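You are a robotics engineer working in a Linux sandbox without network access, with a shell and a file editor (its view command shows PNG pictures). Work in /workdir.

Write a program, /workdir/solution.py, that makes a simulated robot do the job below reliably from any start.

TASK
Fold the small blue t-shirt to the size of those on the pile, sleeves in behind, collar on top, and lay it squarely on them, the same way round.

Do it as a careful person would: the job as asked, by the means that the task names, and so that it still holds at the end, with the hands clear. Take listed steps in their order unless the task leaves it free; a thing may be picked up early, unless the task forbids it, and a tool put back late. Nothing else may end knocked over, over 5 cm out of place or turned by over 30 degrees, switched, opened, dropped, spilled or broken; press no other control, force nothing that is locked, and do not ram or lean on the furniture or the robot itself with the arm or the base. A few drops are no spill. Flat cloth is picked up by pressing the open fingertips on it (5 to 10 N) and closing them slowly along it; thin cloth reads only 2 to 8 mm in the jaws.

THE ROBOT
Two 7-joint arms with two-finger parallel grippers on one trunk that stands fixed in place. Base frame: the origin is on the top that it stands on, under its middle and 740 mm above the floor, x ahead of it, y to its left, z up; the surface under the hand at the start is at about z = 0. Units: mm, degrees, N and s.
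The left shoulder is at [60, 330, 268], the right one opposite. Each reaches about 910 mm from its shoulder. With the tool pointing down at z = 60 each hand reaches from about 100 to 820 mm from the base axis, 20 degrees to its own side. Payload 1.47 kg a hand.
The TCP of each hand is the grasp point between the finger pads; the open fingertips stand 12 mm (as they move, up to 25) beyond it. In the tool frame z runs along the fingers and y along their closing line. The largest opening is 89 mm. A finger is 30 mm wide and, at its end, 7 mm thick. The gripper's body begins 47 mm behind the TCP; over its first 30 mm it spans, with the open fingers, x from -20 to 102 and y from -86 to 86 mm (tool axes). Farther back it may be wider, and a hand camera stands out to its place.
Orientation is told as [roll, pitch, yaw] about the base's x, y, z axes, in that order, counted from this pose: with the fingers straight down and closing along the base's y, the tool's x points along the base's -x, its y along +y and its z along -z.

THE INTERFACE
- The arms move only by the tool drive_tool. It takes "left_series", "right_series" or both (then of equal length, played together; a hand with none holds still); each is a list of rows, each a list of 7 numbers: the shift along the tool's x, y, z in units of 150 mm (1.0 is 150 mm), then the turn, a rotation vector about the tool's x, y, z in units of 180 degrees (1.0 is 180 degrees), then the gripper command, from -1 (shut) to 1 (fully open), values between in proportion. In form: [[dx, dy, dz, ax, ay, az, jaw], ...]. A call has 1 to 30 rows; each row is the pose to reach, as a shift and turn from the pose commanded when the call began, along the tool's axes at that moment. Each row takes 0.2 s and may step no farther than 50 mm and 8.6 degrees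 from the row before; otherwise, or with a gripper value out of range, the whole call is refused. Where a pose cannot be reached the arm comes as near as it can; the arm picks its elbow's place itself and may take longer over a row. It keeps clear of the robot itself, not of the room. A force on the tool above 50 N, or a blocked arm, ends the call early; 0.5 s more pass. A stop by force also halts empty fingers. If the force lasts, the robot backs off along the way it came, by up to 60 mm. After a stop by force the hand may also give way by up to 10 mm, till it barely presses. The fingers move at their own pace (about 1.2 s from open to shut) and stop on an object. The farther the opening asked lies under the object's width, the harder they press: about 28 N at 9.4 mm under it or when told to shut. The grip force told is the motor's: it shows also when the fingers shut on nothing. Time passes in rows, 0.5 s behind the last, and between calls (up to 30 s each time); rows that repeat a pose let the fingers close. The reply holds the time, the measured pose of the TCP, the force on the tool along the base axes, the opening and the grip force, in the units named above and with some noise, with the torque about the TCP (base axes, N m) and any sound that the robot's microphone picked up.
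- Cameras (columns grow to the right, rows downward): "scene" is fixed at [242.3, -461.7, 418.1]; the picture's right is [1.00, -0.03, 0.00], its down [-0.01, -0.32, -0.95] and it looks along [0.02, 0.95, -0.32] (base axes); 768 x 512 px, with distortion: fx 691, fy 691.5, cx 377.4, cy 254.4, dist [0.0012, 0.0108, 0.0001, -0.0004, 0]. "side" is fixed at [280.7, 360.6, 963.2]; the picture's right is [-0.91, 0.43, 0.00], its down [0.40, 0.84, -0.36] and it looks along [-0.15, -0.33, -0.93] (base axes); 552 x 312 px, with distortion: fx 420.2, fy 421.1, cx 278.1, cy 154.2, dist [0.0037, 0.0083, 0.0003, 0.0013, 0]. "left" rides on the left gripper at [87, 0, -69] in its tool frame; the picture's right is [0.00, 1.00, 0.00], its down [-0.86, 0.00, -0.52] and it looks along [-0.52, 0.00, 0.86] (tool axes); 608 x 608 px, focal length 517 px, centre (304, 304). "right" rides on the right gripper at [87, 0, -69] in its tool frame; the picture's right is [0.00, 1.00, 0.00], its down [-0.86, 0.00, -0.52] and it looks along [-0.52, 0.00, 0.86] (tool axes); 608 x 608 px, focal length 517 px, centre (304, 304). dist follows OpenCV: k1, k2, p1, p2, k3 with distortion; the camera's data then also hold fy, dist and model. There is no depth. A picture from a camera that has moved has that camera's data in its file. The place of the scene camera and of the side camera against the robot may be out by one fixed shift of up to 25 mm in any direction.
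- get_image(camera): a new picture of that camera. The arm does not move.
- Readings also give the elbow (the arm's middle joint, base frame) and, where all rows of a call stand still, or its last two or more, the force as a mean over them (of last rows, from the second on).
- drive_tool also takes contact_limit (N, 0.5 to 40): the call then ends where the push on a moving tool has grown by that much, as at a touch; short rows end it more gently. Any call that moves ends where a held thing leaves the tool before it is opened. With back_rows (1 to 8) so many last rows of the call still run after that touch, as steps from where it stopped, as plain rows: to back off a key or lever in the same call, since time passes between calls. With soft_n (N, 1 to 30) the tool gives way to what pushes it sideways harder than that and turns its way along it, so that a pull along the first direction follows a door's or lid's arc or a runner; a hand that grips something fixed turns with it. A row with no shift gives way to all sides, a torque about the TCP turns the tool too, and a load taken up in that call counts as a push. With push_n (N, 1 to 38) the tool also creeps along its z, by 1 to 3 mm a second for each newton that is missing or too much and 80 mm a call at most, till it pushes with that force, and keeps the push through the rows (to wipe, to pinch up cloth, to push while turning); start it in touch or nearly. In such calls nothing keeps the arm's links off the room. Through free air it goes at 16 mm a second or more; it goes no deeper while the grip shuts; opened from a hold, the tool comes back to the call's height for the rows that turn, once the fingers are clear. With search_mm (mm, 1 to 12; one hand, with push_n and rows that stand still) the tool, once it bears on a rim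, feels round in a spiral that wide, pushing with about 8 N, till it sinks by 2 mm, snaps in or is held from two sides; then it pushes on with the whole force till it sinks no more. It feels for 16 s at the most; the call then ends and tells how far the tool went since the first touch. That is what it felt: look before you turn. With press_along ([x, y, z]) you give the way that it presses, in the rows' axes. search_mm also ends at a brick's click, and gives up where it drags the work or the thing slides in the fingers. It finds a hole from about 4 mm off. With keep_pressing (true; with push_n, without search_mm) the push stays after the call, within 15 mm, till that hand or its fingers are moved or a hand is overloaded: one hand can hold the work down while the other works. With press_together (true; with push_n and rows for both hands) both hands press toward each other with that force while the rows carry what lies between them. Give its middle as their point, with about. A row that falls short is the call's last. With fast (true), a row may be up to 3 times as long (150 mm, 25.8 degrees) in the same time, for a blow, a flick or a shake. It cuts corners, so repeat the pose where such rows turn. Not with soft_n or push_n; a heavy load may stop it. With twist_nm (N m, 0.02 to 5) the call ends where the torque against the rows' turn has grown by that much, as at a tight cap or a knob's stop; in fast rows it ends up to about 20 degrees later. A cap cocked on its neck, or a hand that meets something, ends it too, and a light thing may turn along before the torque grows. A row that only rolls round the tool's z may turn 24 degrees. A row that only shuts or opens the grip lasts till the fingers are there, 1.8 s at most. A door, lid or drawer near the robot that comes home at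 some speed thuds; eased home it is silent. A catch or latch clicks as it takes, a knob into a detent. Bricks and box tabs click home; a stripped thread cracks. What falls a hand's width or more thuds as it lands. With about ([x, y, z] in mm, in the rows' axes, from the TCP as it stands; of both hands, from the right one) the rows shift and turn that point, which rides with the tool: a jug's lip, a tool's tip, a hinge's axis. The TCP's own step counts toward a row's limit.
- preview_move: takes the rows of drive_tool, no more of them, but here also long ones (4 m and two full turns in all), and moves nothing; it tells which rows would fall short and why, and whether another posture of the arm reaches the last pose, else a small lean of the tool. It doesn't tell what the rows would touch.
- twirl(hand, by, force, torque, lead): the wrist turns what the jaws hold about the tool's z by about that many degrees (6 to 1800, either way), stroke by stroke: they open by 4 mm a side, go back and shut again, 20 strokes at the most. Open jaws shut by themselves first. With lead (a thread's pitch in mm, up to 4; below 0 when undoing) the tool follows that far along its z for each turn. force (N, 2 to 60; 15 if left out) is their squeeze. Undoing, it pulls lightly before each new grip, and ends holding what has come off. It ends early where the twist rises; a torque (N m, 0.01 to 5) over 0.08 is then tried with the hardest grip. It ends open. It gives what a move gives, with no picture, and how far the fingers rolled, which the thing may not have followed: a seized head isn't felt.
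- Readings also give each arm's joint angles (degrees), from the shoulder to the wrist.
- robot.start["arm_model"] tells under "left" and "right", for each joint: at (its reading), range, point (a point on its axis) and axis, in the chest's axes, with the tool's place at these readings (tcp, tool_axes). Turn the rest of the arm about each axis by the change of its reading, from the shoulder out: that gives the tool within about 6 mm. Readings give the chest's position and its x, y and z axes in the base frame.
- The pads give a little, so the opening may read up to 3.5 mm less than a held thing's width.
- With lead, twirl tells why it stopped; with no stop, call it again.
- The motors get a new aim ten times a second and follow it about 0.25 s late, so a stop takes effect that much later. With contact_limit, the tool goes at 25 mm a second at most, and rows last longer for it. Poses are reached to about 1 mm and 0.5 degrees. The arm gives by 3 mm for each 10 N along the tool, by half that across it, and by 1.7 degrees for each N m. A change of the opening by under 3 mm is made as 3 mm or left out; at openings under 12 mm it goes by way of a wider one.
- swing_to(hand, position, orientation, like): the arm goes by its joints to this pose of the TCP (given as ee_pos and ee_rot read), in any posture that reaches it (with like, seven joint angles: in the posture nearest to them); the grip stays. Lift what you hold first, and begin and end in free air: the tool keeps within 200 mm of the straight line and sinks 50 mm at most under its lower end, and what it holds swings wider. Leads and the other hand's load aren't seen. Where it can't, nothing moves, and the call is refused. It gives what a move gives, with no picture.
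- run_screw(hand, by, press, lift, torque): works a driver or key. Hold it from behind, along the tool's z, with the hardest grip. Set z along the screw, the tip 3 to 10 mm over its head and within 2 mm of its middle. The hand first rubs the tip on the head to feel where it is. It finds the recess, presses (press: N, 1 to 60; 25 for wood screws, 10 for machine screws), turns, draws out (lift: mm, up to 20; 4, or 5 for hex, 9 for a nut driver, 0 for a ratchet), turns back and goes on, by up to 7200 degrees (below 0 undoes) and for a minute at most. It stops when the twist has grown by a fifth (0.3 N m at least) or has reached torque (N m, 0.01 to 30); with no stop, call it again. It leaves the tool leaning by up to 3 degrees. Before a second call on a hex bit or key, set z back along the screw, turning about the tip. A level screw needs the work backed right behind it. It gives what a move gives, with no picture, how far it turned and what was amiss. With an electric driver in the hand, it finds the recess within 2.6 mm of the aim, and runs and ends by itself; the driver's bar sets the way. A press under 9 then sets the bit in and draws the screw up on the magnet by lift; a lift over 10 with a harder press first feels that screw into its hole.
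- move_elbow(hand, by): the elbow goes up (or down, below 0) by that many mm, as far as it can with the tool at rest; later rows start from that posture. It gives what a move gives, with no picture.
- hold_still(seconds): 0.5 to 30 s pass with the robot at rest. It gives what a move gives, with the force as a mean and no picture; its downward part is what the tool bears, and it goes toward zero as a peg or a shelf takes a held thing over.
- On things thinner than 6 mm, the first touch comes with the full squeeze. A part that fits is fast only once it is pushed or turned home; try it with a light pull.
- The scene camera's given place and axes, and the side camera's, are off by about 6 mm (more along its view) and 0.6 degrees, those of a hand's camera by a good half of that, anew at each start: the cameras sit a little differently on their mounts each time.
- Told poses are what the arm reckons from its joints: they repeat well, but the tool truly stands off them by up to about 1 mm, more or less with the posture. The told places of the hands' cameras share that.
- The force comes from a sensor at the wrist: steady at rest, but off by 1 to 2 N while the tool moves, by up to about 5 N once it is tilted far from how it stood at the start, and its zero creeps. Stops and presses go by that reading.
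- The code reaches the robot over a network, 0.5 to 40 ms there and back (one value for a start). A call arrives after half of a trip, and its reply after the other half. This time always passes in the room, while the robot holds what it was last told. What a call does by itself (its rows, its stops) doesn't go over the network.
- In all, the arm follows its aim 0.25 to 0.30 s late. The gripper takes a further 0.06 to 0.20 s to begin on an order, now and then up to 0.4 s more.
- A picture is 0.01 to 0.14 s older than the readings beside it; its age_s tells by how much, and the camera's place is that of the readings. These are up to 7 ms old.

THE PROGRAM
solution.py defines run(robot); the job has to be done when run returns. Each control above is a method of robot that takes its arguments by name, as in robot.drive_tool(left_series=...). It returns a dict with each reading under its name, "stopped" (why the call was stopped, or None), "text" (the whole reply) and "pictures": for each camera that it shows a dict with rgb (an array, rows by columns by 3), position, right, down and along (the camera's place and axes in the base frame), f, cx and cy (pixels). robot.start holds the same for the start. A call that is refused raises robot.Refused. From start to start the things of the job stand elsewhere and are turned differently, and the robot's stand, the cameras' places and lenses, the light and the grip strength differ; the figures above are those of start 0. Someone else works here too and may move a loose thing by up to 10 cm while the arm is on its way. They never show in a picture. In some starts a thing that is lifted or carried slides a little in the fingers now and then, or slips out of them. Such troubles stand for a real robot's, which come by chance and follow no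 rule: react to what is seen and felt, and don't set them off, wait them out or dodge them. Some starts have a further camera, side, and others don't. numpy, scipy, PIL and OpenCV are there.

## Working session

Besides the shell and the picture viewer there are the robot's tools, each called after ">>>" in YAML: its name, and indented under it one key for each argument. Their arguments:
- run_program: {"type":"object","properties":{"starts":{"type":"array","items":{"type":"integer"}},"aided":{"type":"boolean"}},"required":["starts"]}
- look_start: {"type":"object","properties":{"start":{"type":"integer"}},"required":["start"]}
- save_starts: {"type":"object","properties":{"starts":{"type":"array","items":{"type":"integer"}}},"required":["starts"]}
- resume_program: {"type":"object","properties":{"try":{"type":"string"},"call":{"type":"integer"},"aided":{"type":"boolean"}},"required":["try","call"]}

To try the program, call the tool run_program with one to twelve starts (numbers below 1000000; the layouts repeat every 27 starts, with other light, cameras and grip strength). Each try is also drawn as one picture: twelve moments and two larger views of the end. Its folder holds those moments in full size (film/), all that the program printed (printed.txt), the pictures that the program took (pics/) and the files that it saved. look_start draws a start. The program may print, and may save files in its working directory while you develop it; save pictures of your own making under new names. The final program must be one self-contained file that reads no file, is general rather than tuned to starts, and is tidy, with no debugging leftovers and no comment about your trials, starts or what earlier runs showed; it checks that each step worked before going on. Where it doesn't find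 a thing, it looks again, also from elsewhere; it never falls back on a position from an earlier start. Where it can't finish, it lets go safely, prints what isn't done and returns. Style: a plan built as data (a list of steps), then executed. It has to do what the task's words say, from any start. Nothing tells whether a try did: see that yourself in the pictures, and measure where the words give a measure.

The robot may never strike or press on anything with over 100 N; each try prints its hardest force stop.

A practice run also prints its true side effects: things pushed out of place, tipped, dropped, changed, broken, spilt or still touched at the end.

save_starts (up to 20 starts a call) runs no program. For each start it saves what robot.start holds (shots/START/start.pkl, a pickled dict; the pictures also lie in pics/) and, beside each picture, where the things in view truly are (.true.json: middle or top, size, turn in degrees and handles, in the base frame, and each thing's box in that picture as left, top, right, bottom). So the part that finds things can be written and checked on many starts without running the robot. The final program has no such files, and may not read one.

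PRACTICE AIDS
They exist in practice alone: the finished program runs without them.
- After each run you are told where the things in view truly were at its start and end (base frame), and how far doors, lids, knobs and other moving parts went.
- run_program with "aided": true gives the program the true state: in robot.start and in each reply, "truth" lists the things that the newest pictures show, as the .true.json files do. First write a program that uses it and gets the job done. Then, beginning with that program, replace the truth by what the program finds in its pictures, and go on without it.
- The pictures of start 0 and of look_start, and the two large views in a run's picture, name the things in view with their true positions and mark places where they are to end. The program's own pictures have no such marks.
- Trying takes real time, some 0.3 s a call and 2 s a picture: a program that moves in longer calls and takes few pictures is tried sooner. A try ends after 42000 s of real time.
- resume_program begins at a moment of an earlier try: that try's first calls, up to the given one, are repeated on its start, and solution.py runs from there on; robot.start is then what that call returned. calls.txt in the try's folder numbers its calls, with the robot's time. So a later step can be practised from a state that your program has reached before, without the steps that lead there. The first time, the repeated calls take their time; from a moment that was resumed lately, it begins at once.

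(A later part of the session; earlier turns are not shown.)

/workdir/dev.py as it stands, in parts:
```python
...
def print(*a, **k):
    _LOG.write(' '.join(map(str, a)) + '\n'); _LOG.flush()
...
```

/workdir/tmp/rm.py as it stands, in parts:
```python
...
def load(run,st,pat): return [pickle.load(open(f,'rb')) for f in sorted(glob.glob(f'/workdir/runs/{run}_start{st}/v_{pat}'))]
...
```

```bash
cd /workdir && cat folds.py
```

```text
# The shirt lying flat, as (u, v) points from the middle of its collar round one side to the hem.

HALF_WIDTH, LENGTH = 155.0, 440.0
HALF_SHAPE = np.array([[0, 12], [22, 9], [41, 0], [58, 16], [145, 57], [245, 110], [194, 199], [HALF_WIDTH, 186], [HALF_WIDTH, LENGTH]])
SHAPE = np.vstack([HALF_SHAPE, HALF_SHAPE[:0:-1] * [-1, 1]])
FOOTPRINT = np.vstack([resample(SHAPE * [0.94, 1], 40), [(u, v) for u in (-70, 70) for v in (100, 220, 340)]])
CUFF = np.array([228.0, 140.0])
BITE = 28.0
JAWS = 42.0
INSET = BITE - JAWS / 2
LOOP = 13.0
TAPER = 12.0
SHOULDER = np.array([152.0, 60.0])
PRINT_DOWN = 143.0
HEM_GRIP = 2 * HALF_WIDTH - 42
SPACING, HEM_SPACING, HEM_SLANT = 116.0, 104.0, 8.0
FOLD_BITE, FOLD_JAWS = 32.0, 50.0


class Lay:
    """Lays the hanging shirt out: both hands go down and back, so that it trails out flat on a site."""

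    def __init__(self, site, by_hem=True):
        self.frame = site if by_hem else site.turned_about((0, LENGTH / 2), 180)
        self.hang = LENGTH - BITE - (0 if by_hem else 50)
        self.left = 1 if abs(wrap(self.frame.angle)) < 90 else -1

    def paths(self, width):
        course = ((-35, self.hang + 55), (-22, self.hang + 8), (0.5 * self.hang, 0.46 * self.hang), (self.hang - 12, 9))
        return {h: self.frame.path([(self.left * SIDE[h] * width / 2, v, z) for v, z in course], 90) for h in HANDS}

    def lift(self, left, right):
        """Lifts two grips, whose spins point into the cloth, to hang over the frame, each turned to face the other."""
        line, width = heading(left - right), norm((left - right)[:2])
        swing = wrap(self.frame.angle + 90 * self.left - 90) - wrap(line - 90)
        middle, above = (left + right)[:2] / 2, self.frame.to_table((0, 170))
        paths = {}
        for hand, grip in zip(HANDS, (left, right)):
            facing = wrap(line + 90 + 90 * SIDE[hand] - grip[3])
            paths[hand] = [pose(middle + t * (above - middle) + SIDE[hand] * width / 2 * toward(line + t * swing), z,
                                grip[3] + t * (swing + facing)) for t, z in ((0, 0), (0.15, 120), (0.6, 290), (1, self.hang + 50))]
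        return paths

    def ways(self, room, left, right):
        """Fits the lift and the lay together."""
        lift, lay = self.lift(left, right), self.paths(HEM_GRIP)
        return room.ways([{h: lift[h] + [changed(p, spin=lift[h][-1][3]) for p in lay[h]] for h in HANDS}])

    def held(self, edge):
        """Whether an edge lies where the hands let go."""
        return self.frame.from_table(np.mean(edge, axis=0))[1] > self.hang - 90


def cuff_path(frame, side, cuff):
    """Draws a sleeve out flat by its cuff, which lies at (u, v) with u counted outward."""
    bite = np.clip(cuff[0] - HALF_WIDTH - 2, 15, BITE)
    v = np.clip(CUFF[1] - 14, cuff[1] - 22, cuff[1] + 3)
    start = cuff[0] - bite + JAWS / 2
    end = max(CUFF[0] + 2 - bite - 0.6 * max(v - 135, 0), start - 2)
    course = [(start, cuff[1], 0), (start - 8, cuff[1], 13), (end, v, 13)]
    return frame.path(np.array(course) * [side, 1, 1], 0, brush=14)


def sleeve_path(frame, side, crease, cuff):
    """Turns a sleeve over onto the back, about the line at crease."""
    reach, v, end = cuff[0] - BITE - crease, cuff[1], max(cuff[1], min(cuff[1] + 25, CUFF[1] - 10))
    course = [(cuff[0] - INSET, v, 0), (crease + reach - 3, v, 0.3 * reach), (crease + 0.38 * reach, (v + end) / 2, 0.86 * reach),
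              (crease - 0.25 * reach, end, 0.76 * reach), (crease - reach + LOOP, end, 16)]
    return frame.path(np.array(course) * [side, 1, 1], 0)


def corner_path(frame, side, crease, corner):
    """Turns a corner of the hem over onto the back."""
    v, end = corner[1] - 20, 2 * (crease - TAPER) - (corner[0] - BITE) + LOOP
    taut = v + np.clip(LENGTH - corner[1], 0, 20)
    course = [(corner[0] - INSET, v, 0), (corner[0] - BITE, v, 18), (0.6 * corner[0] + 0.4 * end - 5, taut, 42),
              (0.3 * corner[0] + 0.7 * end - 5, taut, 38), (end, taut, 14)]
    return frame.path(np.array(course) * [side, 1, 1], 0)


def side_paths(frame, side, crease, cuff, corner):
    """The paths for a side's sleeve and for its corner; the later ones take hold farther in, where there may be more room."""
    return ([sleeve_path(frame, side, crease, cuff - (inset, 0)) for inset in (0, 28)],
            [corner_path(frame, side, crease, corner - inset) for inset in ((0, 0), (0, 25), (24, 0))])


def hem_paths(frame, grips, length, shift=0.0):
    """Carries the hem, taken at two (u, v), over to the shoulders and by shift to the left, folding the shirt to that length.

    The hands stand close together, so they do not cross, and they lean apart."""
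    paths, end = [], 2 * length - LENGTH + BITE + LOOP
    for (u, hem), inward in zip(grips, (-1, 1)):
        arm = (hem - BITE - end) / 2
        crease = end + arm
        course = [(u, hem - INSET, 0), (u, crease + 0.8 * arm, 0.35 * arm), (u + shift / 2, crease + 0.2 * arm, 0.75 * arm),
                  (u + shift, crease - 0.4 * arm, 0.65 * arm), (u + shift, end, 24)]
        paths.append([changed(p, lean=inward * HEM_SLANT * frame.axes[0]) for p in frame.path(course, 90)])
    return dict(zip(HANDS, sorted(paths, key=lambda path: -path[0][1])))


def hem_merit(room, frame):
    paths = hem_paths(frame, [(HEM_SPACING / 2, LENGTH), (-HEM_SPACING / 2, LENGTH)], 212)
    return room.fit({hand: [path[0], path[2], path[5]] for hand, path in paths.items()})[0] - 5


def folding_merit(room, frame):
    """The room that the arms have for the three folds in this frame."""
    merits = [hem_merit(room, frame)]
    for side in (1, -1):
        paths = sleeve_path(frame, side, 92, CUFF)[::4], corner_path(frame, side, 92, (HALF_WIDTH, LENGTH))[::4]
        together = room.best_fit(*paths)[0]
        merits.append(together if together > 0 else max(together, min(min(room.best_fit(path)[0] for path in paths) - 15, 0)))
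    return merits


def side_merit(room, frame, side):
    """The room for turning that side over if need be by one hand, first the corner and then the sleeve."""
    parts = side_paths(frame, side, 92, CUFF, np.array([HALF_WIDTH, LENGTH]))
    return min(max(room.best_fit(path)[0] - 4 * rank for rank, path in enumerate(paths)) for paths in parts)


def site_merit(room, frame):
    paths = {hand: path[::2] for hand, path in Lay(frame).paths(HEM_GRIP).items()}
    return [min(room.fit(paths, pinch=False)[0] + 8, AMPLE), *folding_merit(room, frame)]


class Packet:
    """The folded shirt on the table, in a frame that runs down its middle."""

    def __init__(self, patch, frame):
        self.frame, self.profile = frame, Profile(patch, frame)
        self.width = sum(self.profile.chest())
        self.length = np.median(self.profile.bottom(np.arange(-60, 61, 10)))
        self.fullness = patch.sum() * CELL ** 2 / (self.width * self.length)
        self.overhang = overhang(patch, self.frame, self.width, self.length)

    def grip(self, u):
        """The v at which a hand stands to pinch the fold."""
        return self.profile.bottom(u) - FOLD_BITE + FOLD_JAWS / 2

    def lift(self, frame, u):
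        """The path that takes the packet, lying in this frame, by its fold at u and lifts it until it hangs."""
        hang = self.length - FOLD_BITE
        return frame.path([(u, self.grip(u), 0), (u, 0.8 * hang, 0.7 * hang), (u, 0.7 * hang, hang + 125)], 90, brush=0)

    def turns(self, room, angle):
        """Ways for one hand to draw the packet round by the middle of its fold, until its collar points about that way.

        Each is the fingertip's path and the frame in which it ends; the best comes first."""
        turns, grip = [], self.grip(0)
        corners = [(u * self.width / 2, v * self.length) for u in (-1, 1) for v in (0, 0.5, 1)]
        full = (angle - self.frame.angle) % 360
        pulls = [(0, 0), *product((70, 140, 210), (0, 2, 4, 6))]
        for turn, (pull, when) in product((full, full - 25, full - 335, full - 360), pulls):
            frames = [self.frame, self.frame.shifted((0, 5))]
            for k in range(8):
                frames += [frames[-1].shifted((0, pull))] * bool(pull and k == when)
                frames.append(frames[-1].turned_about((0, grip - 140), turn / 8))
            path = [pose(f.to_table((0, grip)), 12 * (i > 0), f.angle + 90) for i, f in enumerate(frames)]
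            path += frames[-1].path([(0, grip, 12), (0, grip + 30, 10)], 90)[1:]
            frames.append(frames[-1].shifted((0, 30)))
            lying = min(sample(room.free, f.to_table(corners)).min() for f in frames[2:])
            if lying > -40:
                taking = room.fit({h: self.lift(frames[-1].shifted((0, 20)), -SIDE[h] * SPACING / 2)[:2] for h in HANDS})[0]
                parts = [room.best_fit(path)[0], min(lying + 5, AMPLE), taking]
                merit = min(parts) + 0.3 * np.mean(parts) - 0.01 * (pull + abs(turn)) - 0.1 * abs(wrap(frames[-1].angle - angle))
                turns.append((merit, path, frames[-1]))
        return [entry[1:] for entry in sorted(turns, key=lambda entry: -entry[0])]

    def transfer(self, pile, hand, slant, short):
        """The path that hangs the packet by its fold and trails it over the pile, ending short of its place.

        All the way the fingers point by slant toward the other hand."""
        u = SIDE[hand] * max(self.width - 54, SPACING) / 2
        z, hang = pile.height + 12, self.length - FOLD_BITE
        start, end = -35 + min(short, 30), (pile.length + self.length) / 2 - 30 - short
        take = self.lift(self.frame, -u)
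        course = [(start, z + hang + 53), (start + 12, z + hang - 14 - min(short, 50)), (0.48 * end, z + 0.62 * (hang - short)), (end, z + 20)]
        give = pile.frame.path([(u, v, height) for v, height in course], 90)
        path = take + [changed(p, spin=take[0][3] + wrap(pile.frame.angle - self.frame.angle - 180)) for p in give]
        return [changed(p, lean=SIDE[hand] * slant * toward(p[3])) for p in path]


def overhang(patch, frame, width, length):
    """How far the patch stands out over a rectangle that has its collar at the frame."""
    return (np.abs(frame.from_table(outline(patch)) - (0, length / 2)) - (width / 2, length / 2)).max()


def edge_grips(patch, first, second):
    """Grips just inside of an edge's two corners, their spins pointing along it."""
    along, depth = unit(second - first), depth_in(patch)
    inward = turned(along, 90)
    grips = []
    for corner, way in ((first, along), (second, -along)):
        for offset in range(21, 50, 4):
            line = corner + offset * way + np.arange(-25, 40)[:, None] * inward
            edge = line[np.argmax(sample(depth, line) > 0)]
            if sample(depth, edge + BITE * inward) > 12:
                break
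        grips.append(pose(edge + INSET * inward, 0, heading(way)))
    return grips


def straight_edges(ring):
    """Edges of the outline that could be the hem, likeliest first: (doubt, first end, second end)."""
    index = cKDTree(ring).query([tip[0] for tip in tips(ring, widest=145)])[1]
    edges = []
    for first, last in permutations(index, 2):
        run = np.roll(ring, -first, 0)[:(last - first) % len(ring) + 1]
        length, along = norm(run[-1] - run[0]), unit(run[-1] - run[0])
        if not 250 < length < 350 or len(run) * 3 > 1.15 * length:
            continue
        s, off = ((run[6:-6] - run[0]) @ np.array([along, turned(along, 90)]).T).T
        curve = np.polyval(np.polyfit(s, off, 2), s)
        legs = ring[first - 22] - run[0], ring[(last + 22) % len(ring)] - run[-1]
        slants = [wrap(heading(leg) - heading(along) - 90) for leg in legs]
        doubt = abs(length - 2 * HALF_WIDTH + 8) / 16 + (off - curve).std() / 1.2 + np.ptp(curve) / 15 + np.abs(slants).sum() / 50
        edges.append((doubt, run[0], run[-1]))
    return sorted((edge for edge in edges if edge[0] < 5.5), key=lambda edge: edge[0])


def end_corners(ring, way):
    """The two corners at that end of the outline, counter-clockwise."""
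    def merit(pair):
        (a, _, a_angle), (b, _, b_angle) = pair
        return (a + b) @ way / 2 - 0.5 * abs((b - a) @ turned(way, 90) - 2 * HALF_WIDTH + 15) - 0.15 * (a_angle + b_angle)
    first, second = max(permutations(tips(ring, widest=150), 2), key=merit)
    return first[0], second[0]


def nearest_corners(ring, frame, corner):
    """The places of the outline next to a flat shirt's corner and its mirror image, counter-clockwise, and how far off they lie."""
    corners = frame.to_table([corner, corner * [-1, 1]])
    gaps, index = cKDTree(ring).query(corners if corner[1] > LENGTH / 2 else corners[::-1])
    return tuple(ring[index]), gaps.sum()


class Profile:
    """The edges of a patch of cloth in a shirt's frame."""

    ACROSS, DOWN = np.arange(-300, 301, 2.0), np.arange(-80, 541, 2.0)

    def __init__(self, patch, frame):
        self.frame = frame
        uv = np.dstack(np.meshgrid(self.ACROSS, self.DOWN))
        self.inside = sample(patch.astype(np.float32), frame.to_table(uv)) > 0.5

    def side(self, side, v):
        """How far out that side lies at these v."""
        return np.interp(v, self.DOWN, np.where(self.inside, side * self.ACROSS, -300).max(1) + 1)

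    def chest(self):
        """How far out the folded sides lie on the left and on the right."""
        return [np.median(self.side(side, np.arange(60, 190, 10))) for side in (1, -1)]

    def middle(self):
        left, right = self.chest()
        return (left - right) / 2

    def cuff(self, side):
        """Where to take that side's cuff, a little below its upper corner, with u counted outward."""
        v = np.arange(50, 216, 2.0)
        out = self.side(side, v)
        if out.max() < HALF_WIDTH + 22:
            return np.array([self.side(side, 130), 130])
        upper = v[np.argmax(np.where(out > HALF_WIDTH + 20, out - 0.6 * v, -np.inf))]
        return np.array([self.side(side, upper + 26), upper + 26])

    def top(self, u):
        return np.interp(u, self.ACROSS, np.where(self.inside, self.DOWN[:, None], 540).min(0) - 1)

    def bottom(self, u):
        return np.interp(u, self.ACROSS, np.where(self.inside, self.DOWN[:, None], -80).max(0) + 1)


def shoulder_line(u):
    return np.interp(np.abs(u), *HALF_SHAPE[:5].T)


def settled(patch, frame, sides, span=(230, 400)):
    """The frame that fits the collar and the straight sides; sides tells their u, or None where they are folded in."""
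    depth = depth_in(patch)
    u, v = np.linspace(-80, 80, 21), np.linspace(*span, 12)
    collar = np.c_[u, shoulder_line(u)]
    free = [side for side, at in sides.items() if at is None]
    profile = Profile(patch, frame)

    def misfit(q):
        at = {**sides, **dict(zip(free, q[3:]))}
        points = np.vstack([collar] + [np.c_[side * (at[side] - (side in free) * TAPER * v / LENGTH), v] for side in at])
        moved = Frame(frame.origin + q[:2], frame.angle + q[2] / 4)
        return sample(depth, moved.to_table(points))
    start = np.r_[0, 0, 0, [np.median(profile.side(side, v)) for side in free]]
    q = least_squares(misfit, start, loss="soft_l1", f_scale=3.0,
                      jac=lambda q: np.stack([misfit(q + e) - misfit(q - e) for e in np.eye(len(q))], 1) / 2).x
    return Frame(frame.origin + q[:2], frame.angle + q[2] / 4)


def squared(patch, frame):
    """The frame of a folded shirt: square to its fold and its sides, and beginning where the collar's tips would be."""
    ring = outline(patch)
    ring = ring[frame.from_table(ring)[:, 1] > 55]

    def misfit(q):
        u, v = frame.turned_about((0, 110), q[0] / 2).from_table(ring).T
        return np.max([u - q[1], -u - q[2], v - q[3]], axis=0)
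    u, v = frame.from_table(ring).T
    q = least_squares(misfit, [0, u.max() - 4, -u.min() - 4, v.max() - 4], loss="soft_l1", f_scale=2.0).x
    frame = frame.turned_about((0, 110), q[0] / 2).shifted(((q[1] - q[2]) / 2, 0))
    return frame.shifted((0, Profile(patch, frame).top(np.arange(-60, 61, 5)).mean() - 8))


def best_match(patch, expected, print_at):
    """The frame in which most of the patch's outline follows that of a flat shirt, and the share that does.

    A print in its place counts too. Where two fit about equally well, the one whose collar points the expected way is taken."""
    home = Frame((600, 0), 0)
    depth = depth_in(filled(home.to_table(SHAPE)))
    sleeves = filled(home.to_table([(-270, 50), (270, 50), (230, 225), (-230, 225)]))
    reward = np.exp(-(depth / 10) ** 2) - np.clip(-depth / 30 - 0.4, 0, 1) * np.where(sleeves, 0.3, 1.5)
    ring, middle = outline(patch, 10.0), GRID[patch].mean(0)
    middles = np.array(list(product(range(-84, 85, 12), range(140, 321, 12))))
    matches = []
    for angle in range(-180, 180, 4):
        scores = sample(reward, home.to_table(Frame(middle, angle).from_table(ring) + middles[:, None])).mean(1)
        if print_at is not None:
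            scores += 0.09 * np.exp(-(norm(Frame(middle, angle).from_table(print_at) + middles - (0, PRINT_DOWN)) / 45) ** 2)
        matches.append((scores.max(), Frame(middle, angle).shifted(-middles[scores.argmax()])))
    share, frame = max(matches, key=lambda m: m[0] + 0.07 * (expected is not None and abs(wrap(m[1].angle - expected)) < 25))
    return frame, share


def lying_open(patch, frame):
    """The frame, refined, and how far the patch is from a shirt spread out in it (1 is just fit to fold)."""
    frame = settled(patch, frame, {1: HALF_WIDTH, -1: HALF_WIDTH})
    profile = Profile(patch, frame)
    u, v = np.linspace(-80, 80, 21), np.linspace(240, 390, 16)
    sides = np.abs([profile.side(side, v) - HALF_WIDTH for side in (1, -1)])
    collar = np.abs(profile.top(u) - shoulder_line(u))
    hem = np.abs(profile.bottom(1.4 * u) - LENGTH)
    return frame, max(sides.mean() / 9, sides.max() / 25, collar.mean() / 9, hem.max() / 25)
```

```bash
cd /workdir && cat head.py base.py top.py; cat tmp/ph.py
```

```text
"""Folds the small t-shirt and lays it on the pile.

The shirt is lifted by two ends and trailed out face down, its sides and sleeves are turned over onto its back, the hem is
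brought up to the shoulders, and the packet is laid over onto the pile, which turns its collar up. Every step looks with a
hand's camera before and after it acts; where one goes wrong, the shirt is spread out anew.
"""

import re
from itertools import combinations, permutations, product

import cv2
import numpy as np
from scipy import ndimage
from scipy.optimize import least_squares
from scipy.spatial import cKDTree
from scipy.spatial.transform import Rotation

HANDS = ("left", "right")
SIDE = {"left": 1, "right": -1}
OTHER = {"left": "right", "right": "left"}
TOOL_DOWN = np.diag([-1.0, 1.0, -1.0])
CAMERA_IN_TOOL = np.array([87.0, 0.0, -69.0])
CAMERA_SLANT = 31.1
OPEN = 89.0
BASES = {"left": np.array([60.0, 330.0, 268.0]), "right": np.array([60.0, -330.0, 268.0])}


def norm(v):
    return np.linalg.norm(v, axis=-1)


def unit(v):
    return v / np.maximum(norm(v)[..., None], 1e-9)


def heading(v):
    v = np.asarray(v, float)
    return np.degrees(np.arctan2(v[..., 1], v[..., 0]))


def toward(angle):
    return np.stack([np.cos(np.radians(angle)), np.sin(np.radians(angle))], -1)


def wrap(angle):
    return (angle + 180.0) % 360.0 - 180.0


def turned(v, angle):
    c, s = toward(angle)
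    return np.asarray(v, float) @ np.array([[c, s], [-s, c]])


def tip_length(opening):
    """How far the fingertips stand beyond the TCP."""
    return np.sqrt(55.0 ** 2 - (opening / 2 - 9) ** 2) - 30.0


# A pose is [x, y, z, spin, lean x, lean y, opening]: spin is the heading of the hand's camera
# side, lean the angle from straight down times the way that the fingers point.

def pose(xy, z, spin, lean=(0, 0), opening=0.0):
    return np.array([xy[0], xy[1], z, spin, lean[0], lean[1], opening], float)


def changed(p, xy=None, z=None, spin=None, lean=None, opening=None):
    p = p.copy()
    for where, value in ((slice(0, 2), xy), (2, z), (3, spin), (slice(4, 6), lean), (6, opening)):
        if value is not None:
            p[where] = value
    return p


def axes_of(poses):
    """The tool's axes as columns, for one pose or an array of them."""
    flat = np.radians(np.reshape(poses, (-1, 7)))
    zero = np.zeros(len(flat))
    turn = Rotation.from_rotvec(np.c_[flat[:, 5], -flat[:, 4], zero]) * Rotation.from_rotvec(np.c_[zero, zero, flat[:, 3] + np.pi])
    return (turn.as_matrix() @ TOOL_DOWN).reshape(np.shape(poses)[:-1] + (3, 3))


def bearing(hand, xy):
    return heading(np.asarray(xy)[..., :2] - BASES[hand][:2])


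def eye(position, spin, pitch):
    """Pose that puts the camera at position, looking pitch degrees from straight down, over the fingers."""
    p = pose((0, 0), 0, spin, toward(spin) * (CAMERA_SLANT - pitch), OPEN)
    p[:3] = np.asarray(position, float) - axes_of(p) @ CAMERA_IN_TOOL
    return p


PARKED = {hand: pose((310, 330 * SIDE[hand]), 480, 0, opening=OPEN) for hand in HANDS}
PARKED_JOINTS = [0, -34, 0, 105, 0, 110, 0]


class Setback(Exception):
    """A step did not work out; the shirt has to be spread out anew."""


class Miss(Exception):
    """The hands did not get to the cloth or caught none; the step can be tried again."""


class Arms:
    """Moves the hands through poses and keeps what was last commanded."""

    def __init__(self, robot):
        self.robot = robot
        self.reply = robot.start
        self.at = {}
        for hand in HANDS:
            opening = self.opening(hand)
            self.at[hand] = pose((0, 0), 0, 0, opening=0.0 if opening < 12 else opening)
            self.adopt(hand)

    def opening(self, hand):
        return self.reply[hand + "_opening"]

    def force(self, hand):
        return np.array(self.reply[hand + "_ft_force"])

    def position(self, hand):
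        return np.array(self.reply[hand + "_ee_pos"], float)

    def adopt(self, hand):
        """Takes the measured pose as the commanded one."""
        turn = Rotation.from_euler("xyz", self.reply[hand + "_ee_rot"], degrees=True).as_matrix()
        z = (turn @ TOOL_DOWN)[:, 2]
        lean = unit(z[:2]) * np.degrees(np.arccos(np.clip(-z[2], -1, 1)))
        upright = cv2.Rodrigues(np.radians([-lean[1], lean[0], 0.0]))[0] @ turn
        place = self.position(hand)
        if self.force(hand)[2] > 3:
            place[2] -= 0.3 * self.force(hand)[2]
        wound = bearing(hand, place) + SIDE[hand] * self.reply[hand + "_joint angles"][6]
        spin = wound + wrap(heading(upright[:, 0]) + 180 - wound)
        self.at[hand] = pose(place, place[2], spin, lean, self.at[hand][6])

    def rows(self, paths, step, turn):
        """Cuts the paths, which pass their way points together, into rows."""
        last = {h: self.at[h] for h in paths}
        rows = {h: [] for h in paths}
        for k in range(max(map(len, paths.values()))):
            goal = {h: path[min(k, len(path) - 1)] for h, path in paths.items()}
            count = 1
            for h in paths:
                d = goal[h] - last[h]
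                angle = np.hypot(d[3], np.linalg.norm(d[4:6]))
                while True:
                    count = max(count, int(np.ceil(max(np.linalg.norm(d[:3]) / step, angle / turn) - 1e-6)))
                    frames = axes_of(np.linspace(last[h], goal[h], count + 1))
                    cosine = min(np.trace(a.T @ b) for a, b in zip(frames, frames[1:])) / 2 - 0.5
                    if cosine > np.cos(np.radians(turn + 0.2)):
                        break
                    count += 1
            for h in paths:
                rows[h] += [last[h] + (goal[h] - last[h]) * i / count for i in range(1, count + 1)]
            last = goal
        return rows

    def series(self, rows, winding=False):
        """Poses as the rows of one call; winding counts their turns on past a half turn."""
        series = {}
        for hand, poses in rows.items():
            poses, frame = np.array(poses), axes_of(self.at[hand])
            turns = Rotation.from_matrix(frame.T @ axes_of(poses)).as_rotvec() / np.pi
            for i in range(1, len(turns) if winding else 0):
                turns[i] = min((turns[i], turns[i] - 2 * unit(turns[i])), key=lambda turn: norm(turn - turns[i - 1]))
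            jaws = np.clip(2 * poses[:, 6] / OPEN - 1, -1, 1)
            series[hand + "_series"] = np.c_[(poses[:, :3] - self.at[hand][:3]) @ frame / 150, turns, jaws].tolist()
        return series

    def shortfall(self, paths):
        """By how many mm and degrees the robot expects to fall short of the paths."""
        rows = {h: poses[:30] for h, poses in self.rows(paths, 600.0, 70.0).items()}
        try:
            text = self.robot.preview_move(**self.series(rows, winding=True))["text"]
        except self.robot.Refused:
            print('PREVIEW refused')  #D
            return 0.0
        if "fall short" in text: print('PREVIEW', text[:200].replace('\n', ' / '))  #D
        figures = re.findall(r"short by ([\d.]+) mm and ([\d.]+) degrees", text)
        return max([float(mm) + float(degrees) for mm, degrees in figures], default=50.0 * ("fall short" in text))

    def go(self, paths, step=48.0, turn=8.2, **options):
        """Plays the paths (hand: pose or list of poses); returns why it stopped early, or None."""
        rows = self.rows({h: p if isinstance(p, list) else [p] for h, p in paths.items()}, step, turn)
        for first in range(0, len(next(iter(rows.values()))), 30):
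            part = {hand: poses[first:first + 30] for hand, poses in rows.items()}
            self.reply = self.robot.drive_tool(**self.series(part), **options)
            stopped = self.reply["stopped"]
            for hand, poses in part.items():
                self.at[hand] = poses[-1].copy()
                short = f"{hand} hand out of reach" in self.reply["text"]
                if stopped or short or "push_n" in options or norm(self.at[hand][:3] - self.position(hand)) > 8:
                    self.adopt(hand)
            if stopped:
                return stopped
        return None

    def parked(self, hand):
        return norm(self.position(hand) - PARKED[hand][:3]) < 15

    def straighten(self, hand):
        """Swings an arm into its parked posture if it has got stuck on the way or holds its elbow out of line."""
        joints = self.reply[hand + "_joint angles"]
        if self.parked(hand) and abs(self.reply[hand + "_elbow"][1] - BASES[hand][1]) < 45 and joints[5] > 0:
            return
        try:
            self.reply = self.robot.swing_to(hand=hand, position=PARKED[hand][:3].tolist(), orientation=[0, 0, 180],
                                             like=PARKED_JOINTS)
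        except self.robot.Refused:
            print('SWING refused')  #D
            return
        self.adopt(hand)

    def picture(self, camera):
        return self.robot.get_image(camera=camera)["pictures"][camera]


def project(picture, points):
    d = np.asarray(points, float) - picture["position"]
    depth = np.maximum(d @ picture["along"], 1e-3)
    return np.stack([picture["cx"] + picture["f"] * (d @ picture["right"]) / depth,
                     picture["cy"] + picture["f"] * (d @ picture["down"]) / depth], -1)


def on_plane(picture, pixels, z):
    pixels = np.asarray(pixels, float)
    rays = (picture["along"] + (pixels[..., :1] - picture["cx"]) / picture["f"] * picture["right"]
            + (pixels[..., 1:] - picture["cy"]) / picture["f"] * picture["down"])
    return (picture["position"] + rays * (z - picture["position"][2]) / rays[..., 2:])[..., :2]


def finger_shade():
    mask = np.zeros((608, 608), np.uint8)
    left = np.array([[0, 445], [30, 383], [92, 383], [128, 495], [92, 608], [0, 608]])
    cv2.fillPoly(mask, [left, np.array([[608, 445], [572, 383], [490, 383], [457, 490], [495, 608], [608, 608]])], 1)
    return mask.astype(bool)


FINGERS = finger_shade()


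def disc(radius):
    return cv2.getStructuringElement(cv2.MORPH_ELLIPSE, (2 * radius + 1, 2 * radius + 1))


def blueness(rgb, blur):
    smooth = cv2.GaussianBlur(rgb.astype(np.float32), (0, 0), blur)
    return (smooth[..., 2] - smooth[..., 0]) / (smooth[..., 2] + smooth[..., 0] + 12), smooth.max(2)


# The table is mapped in square cells; rows run along x and columns along y.

CELL = 2.0
GRID_ORIGIN = np.array([-100.0, -900.0])
GRID_SHAPE = (500, 900)


def cells(xy):
    """Map pixels (column, row) of places on the table."""
    return ((np.asarray(xy, float) - GRID_ORIGIN) / CELL)[..., ::-1]


def places(pixels):
    return np.asarray(pixels, float)[..., ::-1] * CELL + GRID_ORIGIN


GRID = places(np.dstack(np.indices(GRID_SHAPE)[::-1]))


def sample(grid, xy):
    where = np.moveaxis(cells(xy)[..., ::-1], -1, 0)
    return ndimage.map_coordinates(grid, where.reshape(2, -1), order=1, mode="nearest").reshape(where.shape[1:])


def filled(polygon):
    mask = np.zeros(GRID_SHAPE, np.uint8)
    cv2.fillPoly(mask, [np.round(cells(polygon) * 8).astype(np.int32)], 1, shift=3)
    return mask.astype(bool)


def depth_in(mask):
    """Distance to the mask's edge, below zero outside of it."""
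    inside, outside = (cv2.distanceTransform(m.astype(np.uint8), cv2.DIST_L2, 5) for m in (mask, ~mask))
    return np.where(mask, inside - 0.5, 0.5 - outside) * CELL


def patches(mask, least):
    """The connected parts of at least that area, largest first."""
    labels, _ = ndimage.label(mask)
    areas = np.bincount(labels.ravel())[1:] * CELL ** 2
    return [labels == i + 1 for i in np.argsort(-areas) if areas[i] >= least]


class View:
    """A picture as a map of the plane at height z."""

    def __init__(self, picture, z):
        self.picture = picture
        self.eye = np.asarray(picture["position"], float)
        uv = np.clip(project(picture, np.dstack([GRID, np.full(GRID_SHAPE, z)])), -50, 700).astype(np.float32)
        clear = cv2.erode((~FINGERS).astype(np.uint8), disc(2), borderValue=0)
        self.rgb = cv2.remap(picture["rgb"], uv, None, cv2.INTER_LINEAR, borderMode=cv2.BORDER_REPLICATE)
        self.seen = cv2.remap(clear, uv, None, cv2.INTER_NEAREST).astype(bool)
        blue, self.bright = blueness(self.rgb, 0.6)
        wood = blue[self.seen & (blue < -0.08)]
        self.blue = blue - (np.median(wood) if len(wood) else -0.25)
        self.cloth = self.find_cloth()

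    def find_cloth(self):
        bluish = (self.blue > 0.25) & (self.bright > 8) & self.seen
        labels, count = ndimage.label(cv2.morphologyEx(bluish.astype(np.uint8), cv2.MORPH_OPEN, disc(1)))
        index = np.arange(count + 1)
        dyed = ndimage.sum(self.blue > 0.37, labels, index) > np.maximum(150, 0.4 * np.bincount(labels.ravel()))
        dyed[0] = False
        return ndimage.binary_fill_holes(dyed[labels])

    def logo(self, patch):
        """Where the pale print shows on a patch of cloth."""
        inner = depth_in(patch) > 5
        if not inner.any():
            return inner
        pale = (self.bright > 1.3 * np.median(self.bright[patch])) & (self.blue < 0.7 * np.median(self.blue[patch]))
        return cv2.morphologyEx((inner & pale).astype(np.uint8), cv2.MORPH_OPEN, disc(1)).astype(bool)

    def whole(self, patch):
        return not (cv2.dilate(patch.astype(np.uint8), disc(2)).astype(bool) & ~self.seen).any()

    def edges(self):
        shade = np.log(cv2.GaussianBlur(self.rgb.astype(np.float32), (0, 0), 1.3) + 10)
        slope = np.hypot(*np.gradient(shade, axis=(0, 1))).max(2)
        return slope > 0.06

    def creases(self):
        shade = np.log(cv2.GaussianBlur(self.rgb.sum(2).astype(np.float32), (0, 0), 1.2) + 20)
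        return np.hypot(*np.gradient(shade)) > 0.05


def outline(mask, spacing=3.0):
    """Evenly spaced points round the largest patch, counter-clockwise."""
    contours = cv2.findContours(mask.astype(np.uint8), cv2.RETR_EXTERNAL, cv2.CHAIN_APPROX_NONE)[0]
    contour = places(max(contours, key=cv2.contourArea)[:, 0])
    return resample(ndimage.gaussian_filter1d(contour, 1.0, axis=0, mode="wrap"), spacing)


def resample(polygon, spacing):
    if cv2.contourArea(polygon.astype(np.float32), oriented=True) < 0:
        polygon = polygon[::-1]
    ring = np.vstack([polygon, polygon[:1]])
    run = np.r_[0, np.cumsum(np.linalg.norm(np.diff(ring, axis=0), axis=1))]
    at = np.linspace(0, run[-1], int(run[-1] / spacing), endpoint=False)
    return np.stack([np.interp(at, run, ring[:, 0]), np.interp(at, run, ring[:, 1])], 1)


def tips(ring, arm=11, widest=135):
    """The outline's outward corners, sharpest first: (place, inward direction, angle)."""
    a, b = np.roll(ring, arm, 0) - ring, np.roll(ring, -arm, 0) - ring
    angle = np.degrees(np.arctan2(b[:, 0] * a[:, 1] - b[:, 1] * a[:, 0], (a * b).sum(1))) % 360
    sharp = (angle == ndimage.minimum_filter1d(angle, 2 * arm - 3, mode="wrap")) & (angle < widest)
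    found = [(ring[i], unit(unit(a[i]) + unit(b[i])), angle[i]) for i in np.flatnonzero(sharp)]
    return sorted(found, key=lambda tip: tip[2])


def merged(views, layers):
    """Takes each cell from the view that sees it most squarely."""
    distance = [np.where(v.seen, np.linalg.norm(GRID - v.eye[:2], axis=2), 1e6) for v in views]
    return np.choose(np.argmin(distance, axis=0), layers) & (np.min(distance, axis=0) < 1e6)


def bare_top(views, cloth):
    """The table top that lies open round the cloth, and under it."""
    blocked = merged(views, [v.edges() for v in views]) | ~np.any([v.seen for v in views], axis=0)
    blocked &= depth_in(np.any([v.cloth for v in views], axis=0)) < -35
    wide = depth_in(~blocked) > 30
    labels, _ = ndimage.label(wide)
    return depth_in(labels == np.bincount(labels[cloth & wide]).argmax()) > -30
exec(open('/workdir/tmp/rm.py').read())
for run,st in [('021',s) for s in range(135,147)]:
    Ps=load(run,st,'0[01]*find_pile*'); out=[]
    for P in Ps:
        v=View(P,60); out.append((v.eye.round().tolist(),[None if (q:=Pile(v,p,60)).logo is None else q.logo.round(1).tolist() for p in patches(v.cloth,6000)]))
    print(st,out)
cv2.imwrite('/workdir/tmp/s.png',np.hstack([P['rgb'] for P in Ps])[...,::-1])
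```

```bash
cd /workdir && cat tmp/rm.py; cat mk.sh final.sh var.py; cat plan.py; grep -h '^PILE' runs/021_*/*/log.txt 2>/dev/null | head -20; ls runs | tail -15
```

```text
"""helpers: rebuild the Job (room, pile) of a run from its pickles"""
import sys,glob,pickle,time,os
for f in ('base','top','plan','folds','job'): exec(open(f'/workdir/{f}.py').read())
VAR={}
np.set_printoptions(precision=1, suppress=True, linewidth=220)
def load(run,st,pat): return [pickle.load(open(f,'rb')) for f in sorted(glob.glob(f'/workdir/runs/{run}_start{st}/v_{pat}'))]
def job_of(run,st):
    views=[View(P,0) for P in load(run,st,'*survey*')[:3]]
    cloth = np.any([v.cloth for v in views], axis=0) & np.all([v.cloth | ~v.seen for v in views], axis=0)
    j=Job.__new__(Job); j.top=bare_top(views,cloth); j.sites={}; j.misses=0
    l=[x for x in open(f'/workdir/runs/{run}_start{st}/log.txt') if x.startswith('PILE')][0]; m=list(map(float,re.findall(r'-?[\d.]+',l)))
    p=Pile.__new__(Pile); p.middle=np.array(m[:2]); p.width,p.length,p.height=m[3:6]; p.frame=Frame(p.middle+toward(m[2])*p.length/2,m[2])
    j.take_pile(p); return j
#!/bin/bash
cat "$@" dev.py > solution.py
#!/bin/bash
# builds the plain program
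cat head.py base.py top.py plan.py folds.py job.py | grep -v '#D$' > "${1:-solution.py}"
python3 -m py_compile "${1:-solution.py}" && grep -n 'VAR\|traceback\|report\|print(' "${1:-solution.py}"
VARIANTS = {}


# An arm is a chain of balls: column, upper arm, forearm, wrist, gripper, camera and fingers.

COLUMN = np.array([[0.0, 0.0, -210.0], [0.0, 0.0, -110.0], [0.0, 0.0, 0.0]])
HAND_BALLS = np.array([[0, 0, -247], [0, 0, -170], [0, 0, -100], [0, 40, -60], [0, -40, -60], [80, 0, -75], [0, 0, 0]], float)
RADII = np.array([62, 55, 72, 65, 65, 65, 55, 50, 52, 48, 45, 45, 30, 30, 28, 22], float)
MAST = np.array([[0.0, 0.0, 40.0], [0.0, 0.0, 110.0], [-40.0, 0.0, 250.0], [-60.0, 0.0, 400.0]])
TRUNK = np.vstack([BASES["left"] + COLUMN, BASES["right"] + COLUMN, MAST])
TRUNK_RADII = np.array([78, 72, 72] * 2 + [55] * 4, float)
FINGERTIP = 24.0
AMPLE = 25.0
PARTED, BRUSH = 30.0, 36.0
LEANS = np.vstack([[0, 0]] + [size * toward(np.arange(0, 360, 45)) for size in (13, 27, 42)])
MORE_LEANS = np.vstack([[0, 0]] + [size * toward(np.arange(0, 360, 30)) for size in (10, 20, 31, 43, 55, 67, 78)])


def arm_balls(hand, poses):
    """Middles of the balls, and the distance from the shoulder to the wrist."""
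    axes, shoulder = axes_of(poses), BASES[hand]
    lower = poses[..., None, :3] + HAND_BALLS @ np.swapaxes(axes, -1, -2)
    z, reach = axes[..., 2], lower[..., 0, :] - shoulder
    reach = reach - 76 * unit(reach - z * (reach * z).sum(-1, keepdims=True))
    span, line = norm(reach), unit(reach)
    along = np.clip((span ** 2 + 298 ** 2 - 351 ** 2) / (2 * span + 1e-6), -297, 297)[..., None]
    elbow = along * line + np.sqrt(298 ** 2 - along ** 2) * unit([0, 0, 1] - line * line[..., 2:])
    links = [elbow * t for t in (0.35, 0.7, 1)] + [elbow + (reach - elbow) * t for t in (0.33, 0.66, 1)]
    column = np.broadcast_to(COLUMN, lower.shape[:-2] + COLUMN.shape)
    return np.concatenate([shoulder + column, shoulder + np.stack(links, -2), lower], -2), span


def gap(a, a_radii, b, b_radii):
    squared = (a * a).sum(-1)[..., None] + (b * b).sum(-1)[..., None, :] - 2 * a @ np.swapaxes(b, -1, -2)
    return (np.sqrt(np.maximum(squared, 0)) - a_radii[:, None] - b_radii).min((-1, -2))


def shared(*paths):
    """The ways of sharing one or two paths out to the hands."""
    return [dict(zip(hands, paths)) for hands in permutations(HANDS, len(paths))]


class Room:
    """Where the table top is free, and how well the arms fit over it."""

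    def __init__(self, top, pile, pile_height):
        rows = np.flatnonzero(top.sum(1) > 100)
        self.wall = GRID[rows[-1], 0, 0] + 10
        self.free = depth_in(top & ~pile)
        self.off_pile, self.pile_height = -depth_in(pile), pile_height
        self.clear_of_tall = depth_in(top | (GRID[..., 0] < self.wall - 170)) + 10

    def ease(self, hand, poses):
        """Room to spare for one arm, in mm, and its balls."""
        balls, span = arm_balls(hand, poses)
        lower, radii = balls[..., 8:, :], RADII[8:]
        xy, z = lower[..., :2], lower[..., 2]
        things = [np.maximum(sample(self.free, xy) + 8, z - 55), np.maximum(sample(self.clear_of_tall, xy), z - 220),
                  self.wall - 10 - lower[..., 0], np.maximum(sample(self.off_pile, xy), z - self.pile_height) - 6]
        limits = [636 - span, 0.4 * (span - 140), 3 * (np.min(things, axis=0) - radii).min(-1), 3 * (z - radii - 15)[..., :-1].min(-1),
                  gap(lower, radii, TRUNK, TRUNK_RADII)]
        return np.min(limits, axis=0), balls

    def ease_of_both(self, poses):
        (left, left_balls), (right, right_balls) = (self.ease(hand, poses[hand]) for hand in HANDS)
        return np.minimum(np.minimum(left, right), gap(left_balls, RADII, right_balls, RADII))

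    def ease_along(self, paths):
        """The least room to spare on the way through these poses."""
        poses = {h: np.vstack([np.linspace(a, b, 8) for a, b in zip(path, path[1:])]) for h, path in paths.items()}
        return (self.ease_of_both(poses) if len(poses) == 2 else self.ease(*next(iter(poses.items())))[0]).min()

    def windings(self, hand, paths):
        """The spins that a hand may begin its path with, half a turn apart; the one that suits wrist and camera comes first."""
        path = np.array(paths[hand])
        out = bearing(hand, path)

        def trouble(spins):
            camera = path[:, :2] + 90 * toward(spins)
            crowded = max(150 - norm(camera[:, None] - TRUNK[[0, 3, 6], :2]).min(), camera[:, 0].max() + 60 - self.wall, 0)
            if len(paths) == 2:
                crowded += max(300 - norm(camera - np.array(paths[OTHER[hand]])[:, :2]).min(), 0) / 3
            return max(np.abs(spins - out).max() - 160, 0) + 0.3 * crowded + 0.02 * np.abs(spins - out).max()
        either = [min((path[:, 3] + 360 * k + half for k in range(-2, 3)), key=trouble) for half in (0, 180)]
        return [spins[0] for spins in sorted(either, key=trouble)]

    def fit(self, paths, spins=None, pinch=True, leans=LEANS, twisting=0.0):
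        """Turns paths of the fingertips into paths of the hands, leaned as far as they need to be.

        At a pinch, the first point, both fingers have to stand level; twisting is the price of a degree of lean along the
        pinched fold at the end. Returns the room to spare and the paths."""
        options, ease, balls, strain = {}, {}, {}, 0
        for hand, path in paths.items():
            path = np.array(path)
            first = spins[hand] if spins else self.windings(hand, paths)[0]
            wanted, out = path[:, 3] + 180 * np.round((first - path[0, 3]) / 180), bearing(hand, path)
            path[:, 3] = np.clip(wanted, out - 162, out + 162)
            strain = max(strain, np.abs(wanted - path[:, 3]).max())
            poses = np.repeat(path[:, None], len(leans), 1)
            poses[..., 4:6] += leans
            if pinch:
                poses[0, :, 4:6] = path[0, 4:6] + np.linspace(-30, 30, len(leans))[:, None] * toward(path[0, 3])
            axes = axes_of(poses)
            poses[..., :3] -= FINGERTIP * axes[..., 2]
            poses[..., 2] += 15 * np.abs(axes[..., 2, 0]) + (7 + poses[..., 6] / 2) * np.abs(axes[..., 2, 1])
            options[hand] = poses
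            ease[hand], balls[hand] = self.ease(hand, poses)
        cost = {h: 0.25 * norm(options[h][..., 4:6] - np.array(paths[h])[:, None, 4:6]) for h in paths}
        for hand in paths:
            cost[hand][0] *= 2 if pinch else 1
            cost[hand][-2:] += twisting * np.abs(leans @ toward(paths[hand][-1][3]))
        if len(paths) == 2:
            spare = np.minimum(np.minimum(ease["left"][:, :, None], ease["right"][:, None]),
                               gap(balls["left"][:, :, None], RADII, balls["right"][:, None], RADII))
            merit = np.minimum(spare, AMPLE) - cost["left"][:, :, None] - cost["right"][:, None]
            picks = dict(zip(HANDS, np.divmod(merit.reshape(len(merit), -1).argmax(1), len(leans))))
        else:
            (hand,) = paths
            merit = np.minimum(ease[hand], AMPLE) - cost[hand]
            picks = {hand: merit.argmax(1)}
        fitted = {h: [poses[i] for poses, i in zip(options[h], picks[h])] for h in paths}
        worst = min(merit.reshape(len(merit), -1).max(1).min(), self.ease_along(fitted) + 8)
        crossing = max(r[1] - l[1] for l, r in zip(paths["left"], paths["right"])) if len(paths) == 2 else 0
        return worst - max(strain - 10, 0) - 0.2 * max(crossing - 100, 0), fitted

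    def best_fit(self, *paths):
        """Fits one or two fingertip paths to the hands that they suit better."""
        return max((self.fit(share) for share in shared(*paths)), key=lambda fitted: fitted[0])

    def ways(self, shares, **options):
        """All fits of these shares of the work, with each hand turned either way round; the roomiest comes first."""
        ways = []
        for paths in shares:
            windings = {hand: self.windings(hand, paths) for hand in paths}
            for picks in product((0, 1), repeat=len(paths)):
                spare, fitted = self.fit(paths, {h: windings[h][pick] for h, pick in zip(paths, picks)}, **options)
                ways.append((spare - 3 * sum(picks), fitted))
        return sorted(ways, key=lambda way: -way[0])

    def site(self, footprint, merit, angle, near):
        """The frame, turned about by angle and not far from near, where the footprint lies free and merit(frame) is best."""
        centres, middle = np.array(list(product(range(120, 740, 30), range(-420, 560, 30))), float), footprint.mean(0)

        def framed(q):
            return Frame(q[:2], q[2]).shifted(-middle)

        def worth(q):
            parts = np.r_[min(sample(self.free, framed(q).to_table(footprint)).min() + 10, AMPLE), merit(framed(q))]
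            return parts.min() + 0.3 * parts.mean() - 0.06 * abs(q[2] - angle) - 0.03 * max(norm(q[:2] - near) - 250, 0)

        ranked, scatter = [], np.random.default_rng(0)
        for turn in angle + np.arange(-60, 61, 12):
            spread = centres[:, None] + Frame((0, 0), turn).to_table(footprint - middle)
            far = np.max([norm(centres - BASES[hand][:2]) for hand in HANDS], axis=0)
            crowded = np.maximum(135 - norm(spread[:, :, None] - TRUNK[[0, 3, 6], :2]).min((1, 2)), 0)
            rough = np.minimum(sample(self.free, spread).min(1), AMPLE) - 0.5 * crowded - 0.15 * np.abs(far - 480)
            seeds = []
            for centre in centres[np.argsort(-rough)[:100]]:
                if len(seeds) < 9 and all(norm(centre - seed[:2]) > 55 for seed in seeds):
                    seeds.append(np.r_[centre, turn])
            ranked += [(worth(seed), seed) for seed in seeds]
        for kept, trials, size in ((20, 10, 20), (40, 10, 24), (16, 24, 12), (6, 36, 7), (2, 36, 4)):
            ranked.sort(key=lambda entry: -entry[0])
            for i, _ in product(range(kept), range(trials)):
                if max(entry[0] for entry in ranked) < 22:
                    q = ranked[i][1] + size * scatter.normal(size=3) * [1, 1, 0.3]
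                    ranked[i] = max(ranked[i], (worth(q), q), key=lambda entry: entry[0])
        return framed(max(ranked, key=lambda entry: entry[0])[1])


class Frame:
    """Axes on the table: u across a shirt, to the left, and v down from its collar, which points along angle."""

    def __init__(self, origin, angle):
        self.origin, self.angle = np.asarray(origin, float), float(angle)
        self.axes = np.array([toward(self.angle + 90), -toward(self.angle)])

    def to_table(self, uv):
        return self.origin + np.asarray(uv, float) @ self.axes

    def from_table(self, xy):
        return (np.asarray(xy, float) - self.origin) @ self.axes.T

    def turned_about(self, uv, angle):
        pivot = self.to_table(uv)
        return Frame(pivot + turned(self.origin - pivot, angle), self.angle + angle)

    def shifted(self, uv):
        return Frame(self.to_table(uv), self.angle)

    def path(self, points, ridge, brush=BRUSH):
        """Fingertip path through (u, v, z) points; ridge is the way of the pinched fold, from the collar's.

        Letting go takes one more point: the parted fingers brush on over the edge that they held."""
        points = np.array(points, float)
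        path = [pose(self.to_table(p[:2]), p[2], self.angle + ridge) for p in points]
        if brush:
            path[-1][6] = PARTED
            path.append(changed(path[-1], xy=path[-1][:2] + brush * unit(path[-1][:2] - path[-2][:2])))
        return path
020_start128
020_start131
020_start133
021_start135
021_start136
021_start137
021_start138
021_start139
021_start140
021_start141
021_start142
021_start143
021_start144
021_start145
021_start146
```

```bash
cd /workdir && cat dev.py; grep -h 'PILE' runs/021_*/log.txt | head -20; ls runs/021_start146 | head -30; python3 - <<'E'
import json,glob
for f in sorted(glob.glob('/workdir/shots/*/pics/000_scene.true.json'))[:30]:
    d=json.load(open(f))
    print(f.split('/')[3], json.dumps(d)[:400])
    break
E
```

```text
import pickle, time, sys, traceback, builtins
np.set_printoptions(precision=1, suppress=True, linewidth=220)
_LOG = open('log.txt', 'w')
def print(*a, **k):
    _LOG.write(' '.join(map(str, a)) + '\n'); _LOG.flush()
class Spy:
    def __init__(s, robot):
        s.r = robot; s.start = robot.start; s.Refused = robot.Refused; s.t0 = time.time(); s.n = 0; s.last = robot.start; s.truth = robot.start.get('truth')
    def caller(s):
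        f = sys._getframe(2)
        while f.f_code.co_name in ('go', 'picture', 'move', 'call', '<listcomp>', '<dictcomp>', 'carry', 'follow', 'travel', 'look', 'look_at_whole'): f = f.f_back
        return f.f_code.co_name
    def shirt(s):
        for t in s.truth or []:
            if t['name'].startswith('small'): return t
    def __getattr__(s, name):
        def call(**k):
            tag = s.caller(); rep = getattr(s.r, name)(**k)
            if name == 'preview_move': return rep
            s.n += 1; s.truth = rep.get('truth') or s.truth
            if name == 'get_image':
                P = rep['pictures'][k['camera']]
                P2 = dict(P, truth=rep.get('truth'), state={a: b for a, b in s.last.items() if a[:4] in ('left', 'righ')})
                pickle.dump(P2, open(f'v_{s.n:03d}_{tag}_{k["camera"]}.pkl', 'wb'))
                print(f'#{s.n} pic {tag} {k["camera"]}'); return rep
            L = s.last = rep; r = lambda v: '[' + ' '.join(f'{x:.0f}' for x in v) + ']'
            rows = len(k.get('left_series') or k.get('right_series') or [])
            print(f"#{s.n} [{time.time()-s.t0:.0f}s t={L['time_s']:.1f}] {tag} n={rows}", *[f"{h[0]}:{r(L[h+'_ee_pos'][:2])[:-1]} {L[h+'_ee_pos'][2]}] {r(L[h+'_ee_rot'])} F{L[h+'_ft_force']} o{L[h+'_opening']} g{L[h+'_gripper_force']}" for h in HANDS if h + '_series' in k or name != 'drive_tool'])
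            if L['stopped']: print('    STOP', L['stopped'][:150])
            for line in L['text'].split('\n'):
                if 'out of reach' in line or 'sound' in line or 'heard' in line: print('    NOTE', line[:220])
            t = s.shirt()
            if t and rep.get('truth'): print('      T', *[r(p) for p in t['own_corners'] + [t['neck']]], t['lies_open'], t['top_z'], 'q', r(L['left_joint angles']), r(L['right_joint angles']))
            return rep
        return call
_run = run
LAYOUT = {(292, 147): 0, (250, -51): 1, (351, -131): 2, (343, 5): 3, (369, -155): 4, (401, 285): 5, (298, 57): 6, (333, 174): 7, (296, 68): 8, (403, 135): 9, (346, -134): 10, (419, 197): 11, (313, -3): 12, (337, 72): 13, (309, 172): 14, (162, 74): 15, (298, 129): 16, (383, -79): 17, (321, 2): 18, (357, 3): 19, (444, 148): 20, (300, -40): 21, (327, 69): 22, (338, 233): 23, (325, 50): 24, (323, -122): 25, (345, 76): 26}
VAR = {}
def run(robot):
    try:
        T = robot.start.get('truth'); k = T and LAYOUT.get(tuple(int(x) for x in T[0]['centre'][:2]))
        VAR.update(globals().get('VARIANTS', {}).get(k, {})); print('LAYOUT', k, VAR)
        _run(Spy(robot))
    except BaseException:
        print('CRASH', traceback.format_exc()); builtins.print(traceback.format_exc()[-300:])

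def _report(self):
    p = Profile(self.patch, self.frame); v = np.array([50, 100, 150, 200, 260, 320, 380, 420]); u = np.arange(-80, 81, 20)
    print('FRAME', self.frame.origin, round(self.frame.angle, 1), 'L', p.side(1, v), 'R', p.side(-1, v), 'top', p.top(u), 'bottom', p.bottom(u))
Job.report = _report
PILE [ 314.7 -107.5] 20.698906571350225 181.48665002456383 217.18320724698842 54.516787460481 0.9302855948841532 wall 692.0
PILE [ 367.3 -291.6] 19.19010478595735 180.40226770138594 215.75797221651854 60.0 0.9315774246861325 wall 740.0
PILE [ 219.9 -544.9] 20.75291771744532 178.18497334174322 213.79731251066977 60.0 0.9310293707226428 wall 784.0
PILE [ 381.1 -304.6] -13.11153602695379 181.5081731093487 217.00459284632848 60.0 0.9259647794502746 wall 784.0
PILE [ 273.3 -518.8] -14.021632169129287 178.2862798842566 215.2285394985404 60.0 0.9246254209066453 wall 786.0
PILE [232.8  12.1] -26.56694631146068 178.89650672557167 215.1800465855738 59.62281037922696 0.9316544622104023 wall 786.0
PILE [ 334.9 -252.6] 13.522419919782148 177.1999905881129 212.77616020062274 60.0 0.9300886317607175 wall 740.0
PILE [ 332.5 -209.5] -18.079089922193546 178.8283206204519 214.6066726728057 60.0 0.9336659702446978 wall 788.0
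PILE [ 446.1 -285.6] -22.259995730708447 178.81129691221122 215.5866123046516 56.014793190895546 0.9297180437788265 wall 786.0
PILE [ 439.8 -127.1] -19.50606278333798 172.96978283807078 209.12673082846933 60.0 0.9284374127463486 wall 786.0
PILE [ 243.3 -475.3] 1.1850796435981872 179.82468893590294 214.9060904105287 60.0 0.9196432387196795 wall 790.0
PILE [409.  -42.3] -2.3728120039949014 178.3849195669324 213.71992806381695 60.0 0.9296930228055962 wall 790.0
calls.txt
film
film.png
log.txt
pics
printed.txt
solution.py
v_002_survey_left.pkl
v_003_survey_right.pkl
v_005_survey_left.pkl
v_007_find_pile_right.pkl
v_009_find_pile_right.pkl
v_011_find_shirt_left.pkl
v_023_find_shirt_left.pkl
v_036_find_shirt_left.pkl
v_045_find_shirt_left.pkl
v_054_find_shirt_left.pkl
v_062_find_shirt_left.pkl
v_070_find_shirt_left.pkl
v_079_find_shirt_left.pkl
v_081_find_shirt_left.pkl
v_097_find_shirt_left.pkl
v_111_find_shirt_left.pkl
v_123_find_shirt_left.pkl
v_136_find_shirt_left.pkl
v_148_find_shirt_left.pkl
v_150_find_shirt_left.pkl
v_162_find_shirt_left.pkl
v_175_find_shirt_left.pkl
v_188_find_shirt_left.pkl
0 {"time_s": 0.0, "things": [{"name": "small blue t-shirt", "centre": [292.0, 147.0, 26.0], "corners": [[384.0, 50.0, 7.0], [333.0, 254.0, 8.0], [183.0, 190.0, 5.0], [224.0, 73.0, 31.0]], "top_z": 73.0, "own_corners": [[309.0, 139.0, 1.0], [279.0, 199.0, 1.0], [260.0, 237.0, 5.0], [353.0, 70.0, 1.0]], "lies_open": 0.24, "neck": [299.0, 262.0, 1.0], "box": [296, 346, 516, 501]}, {"name": "folded blue
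```

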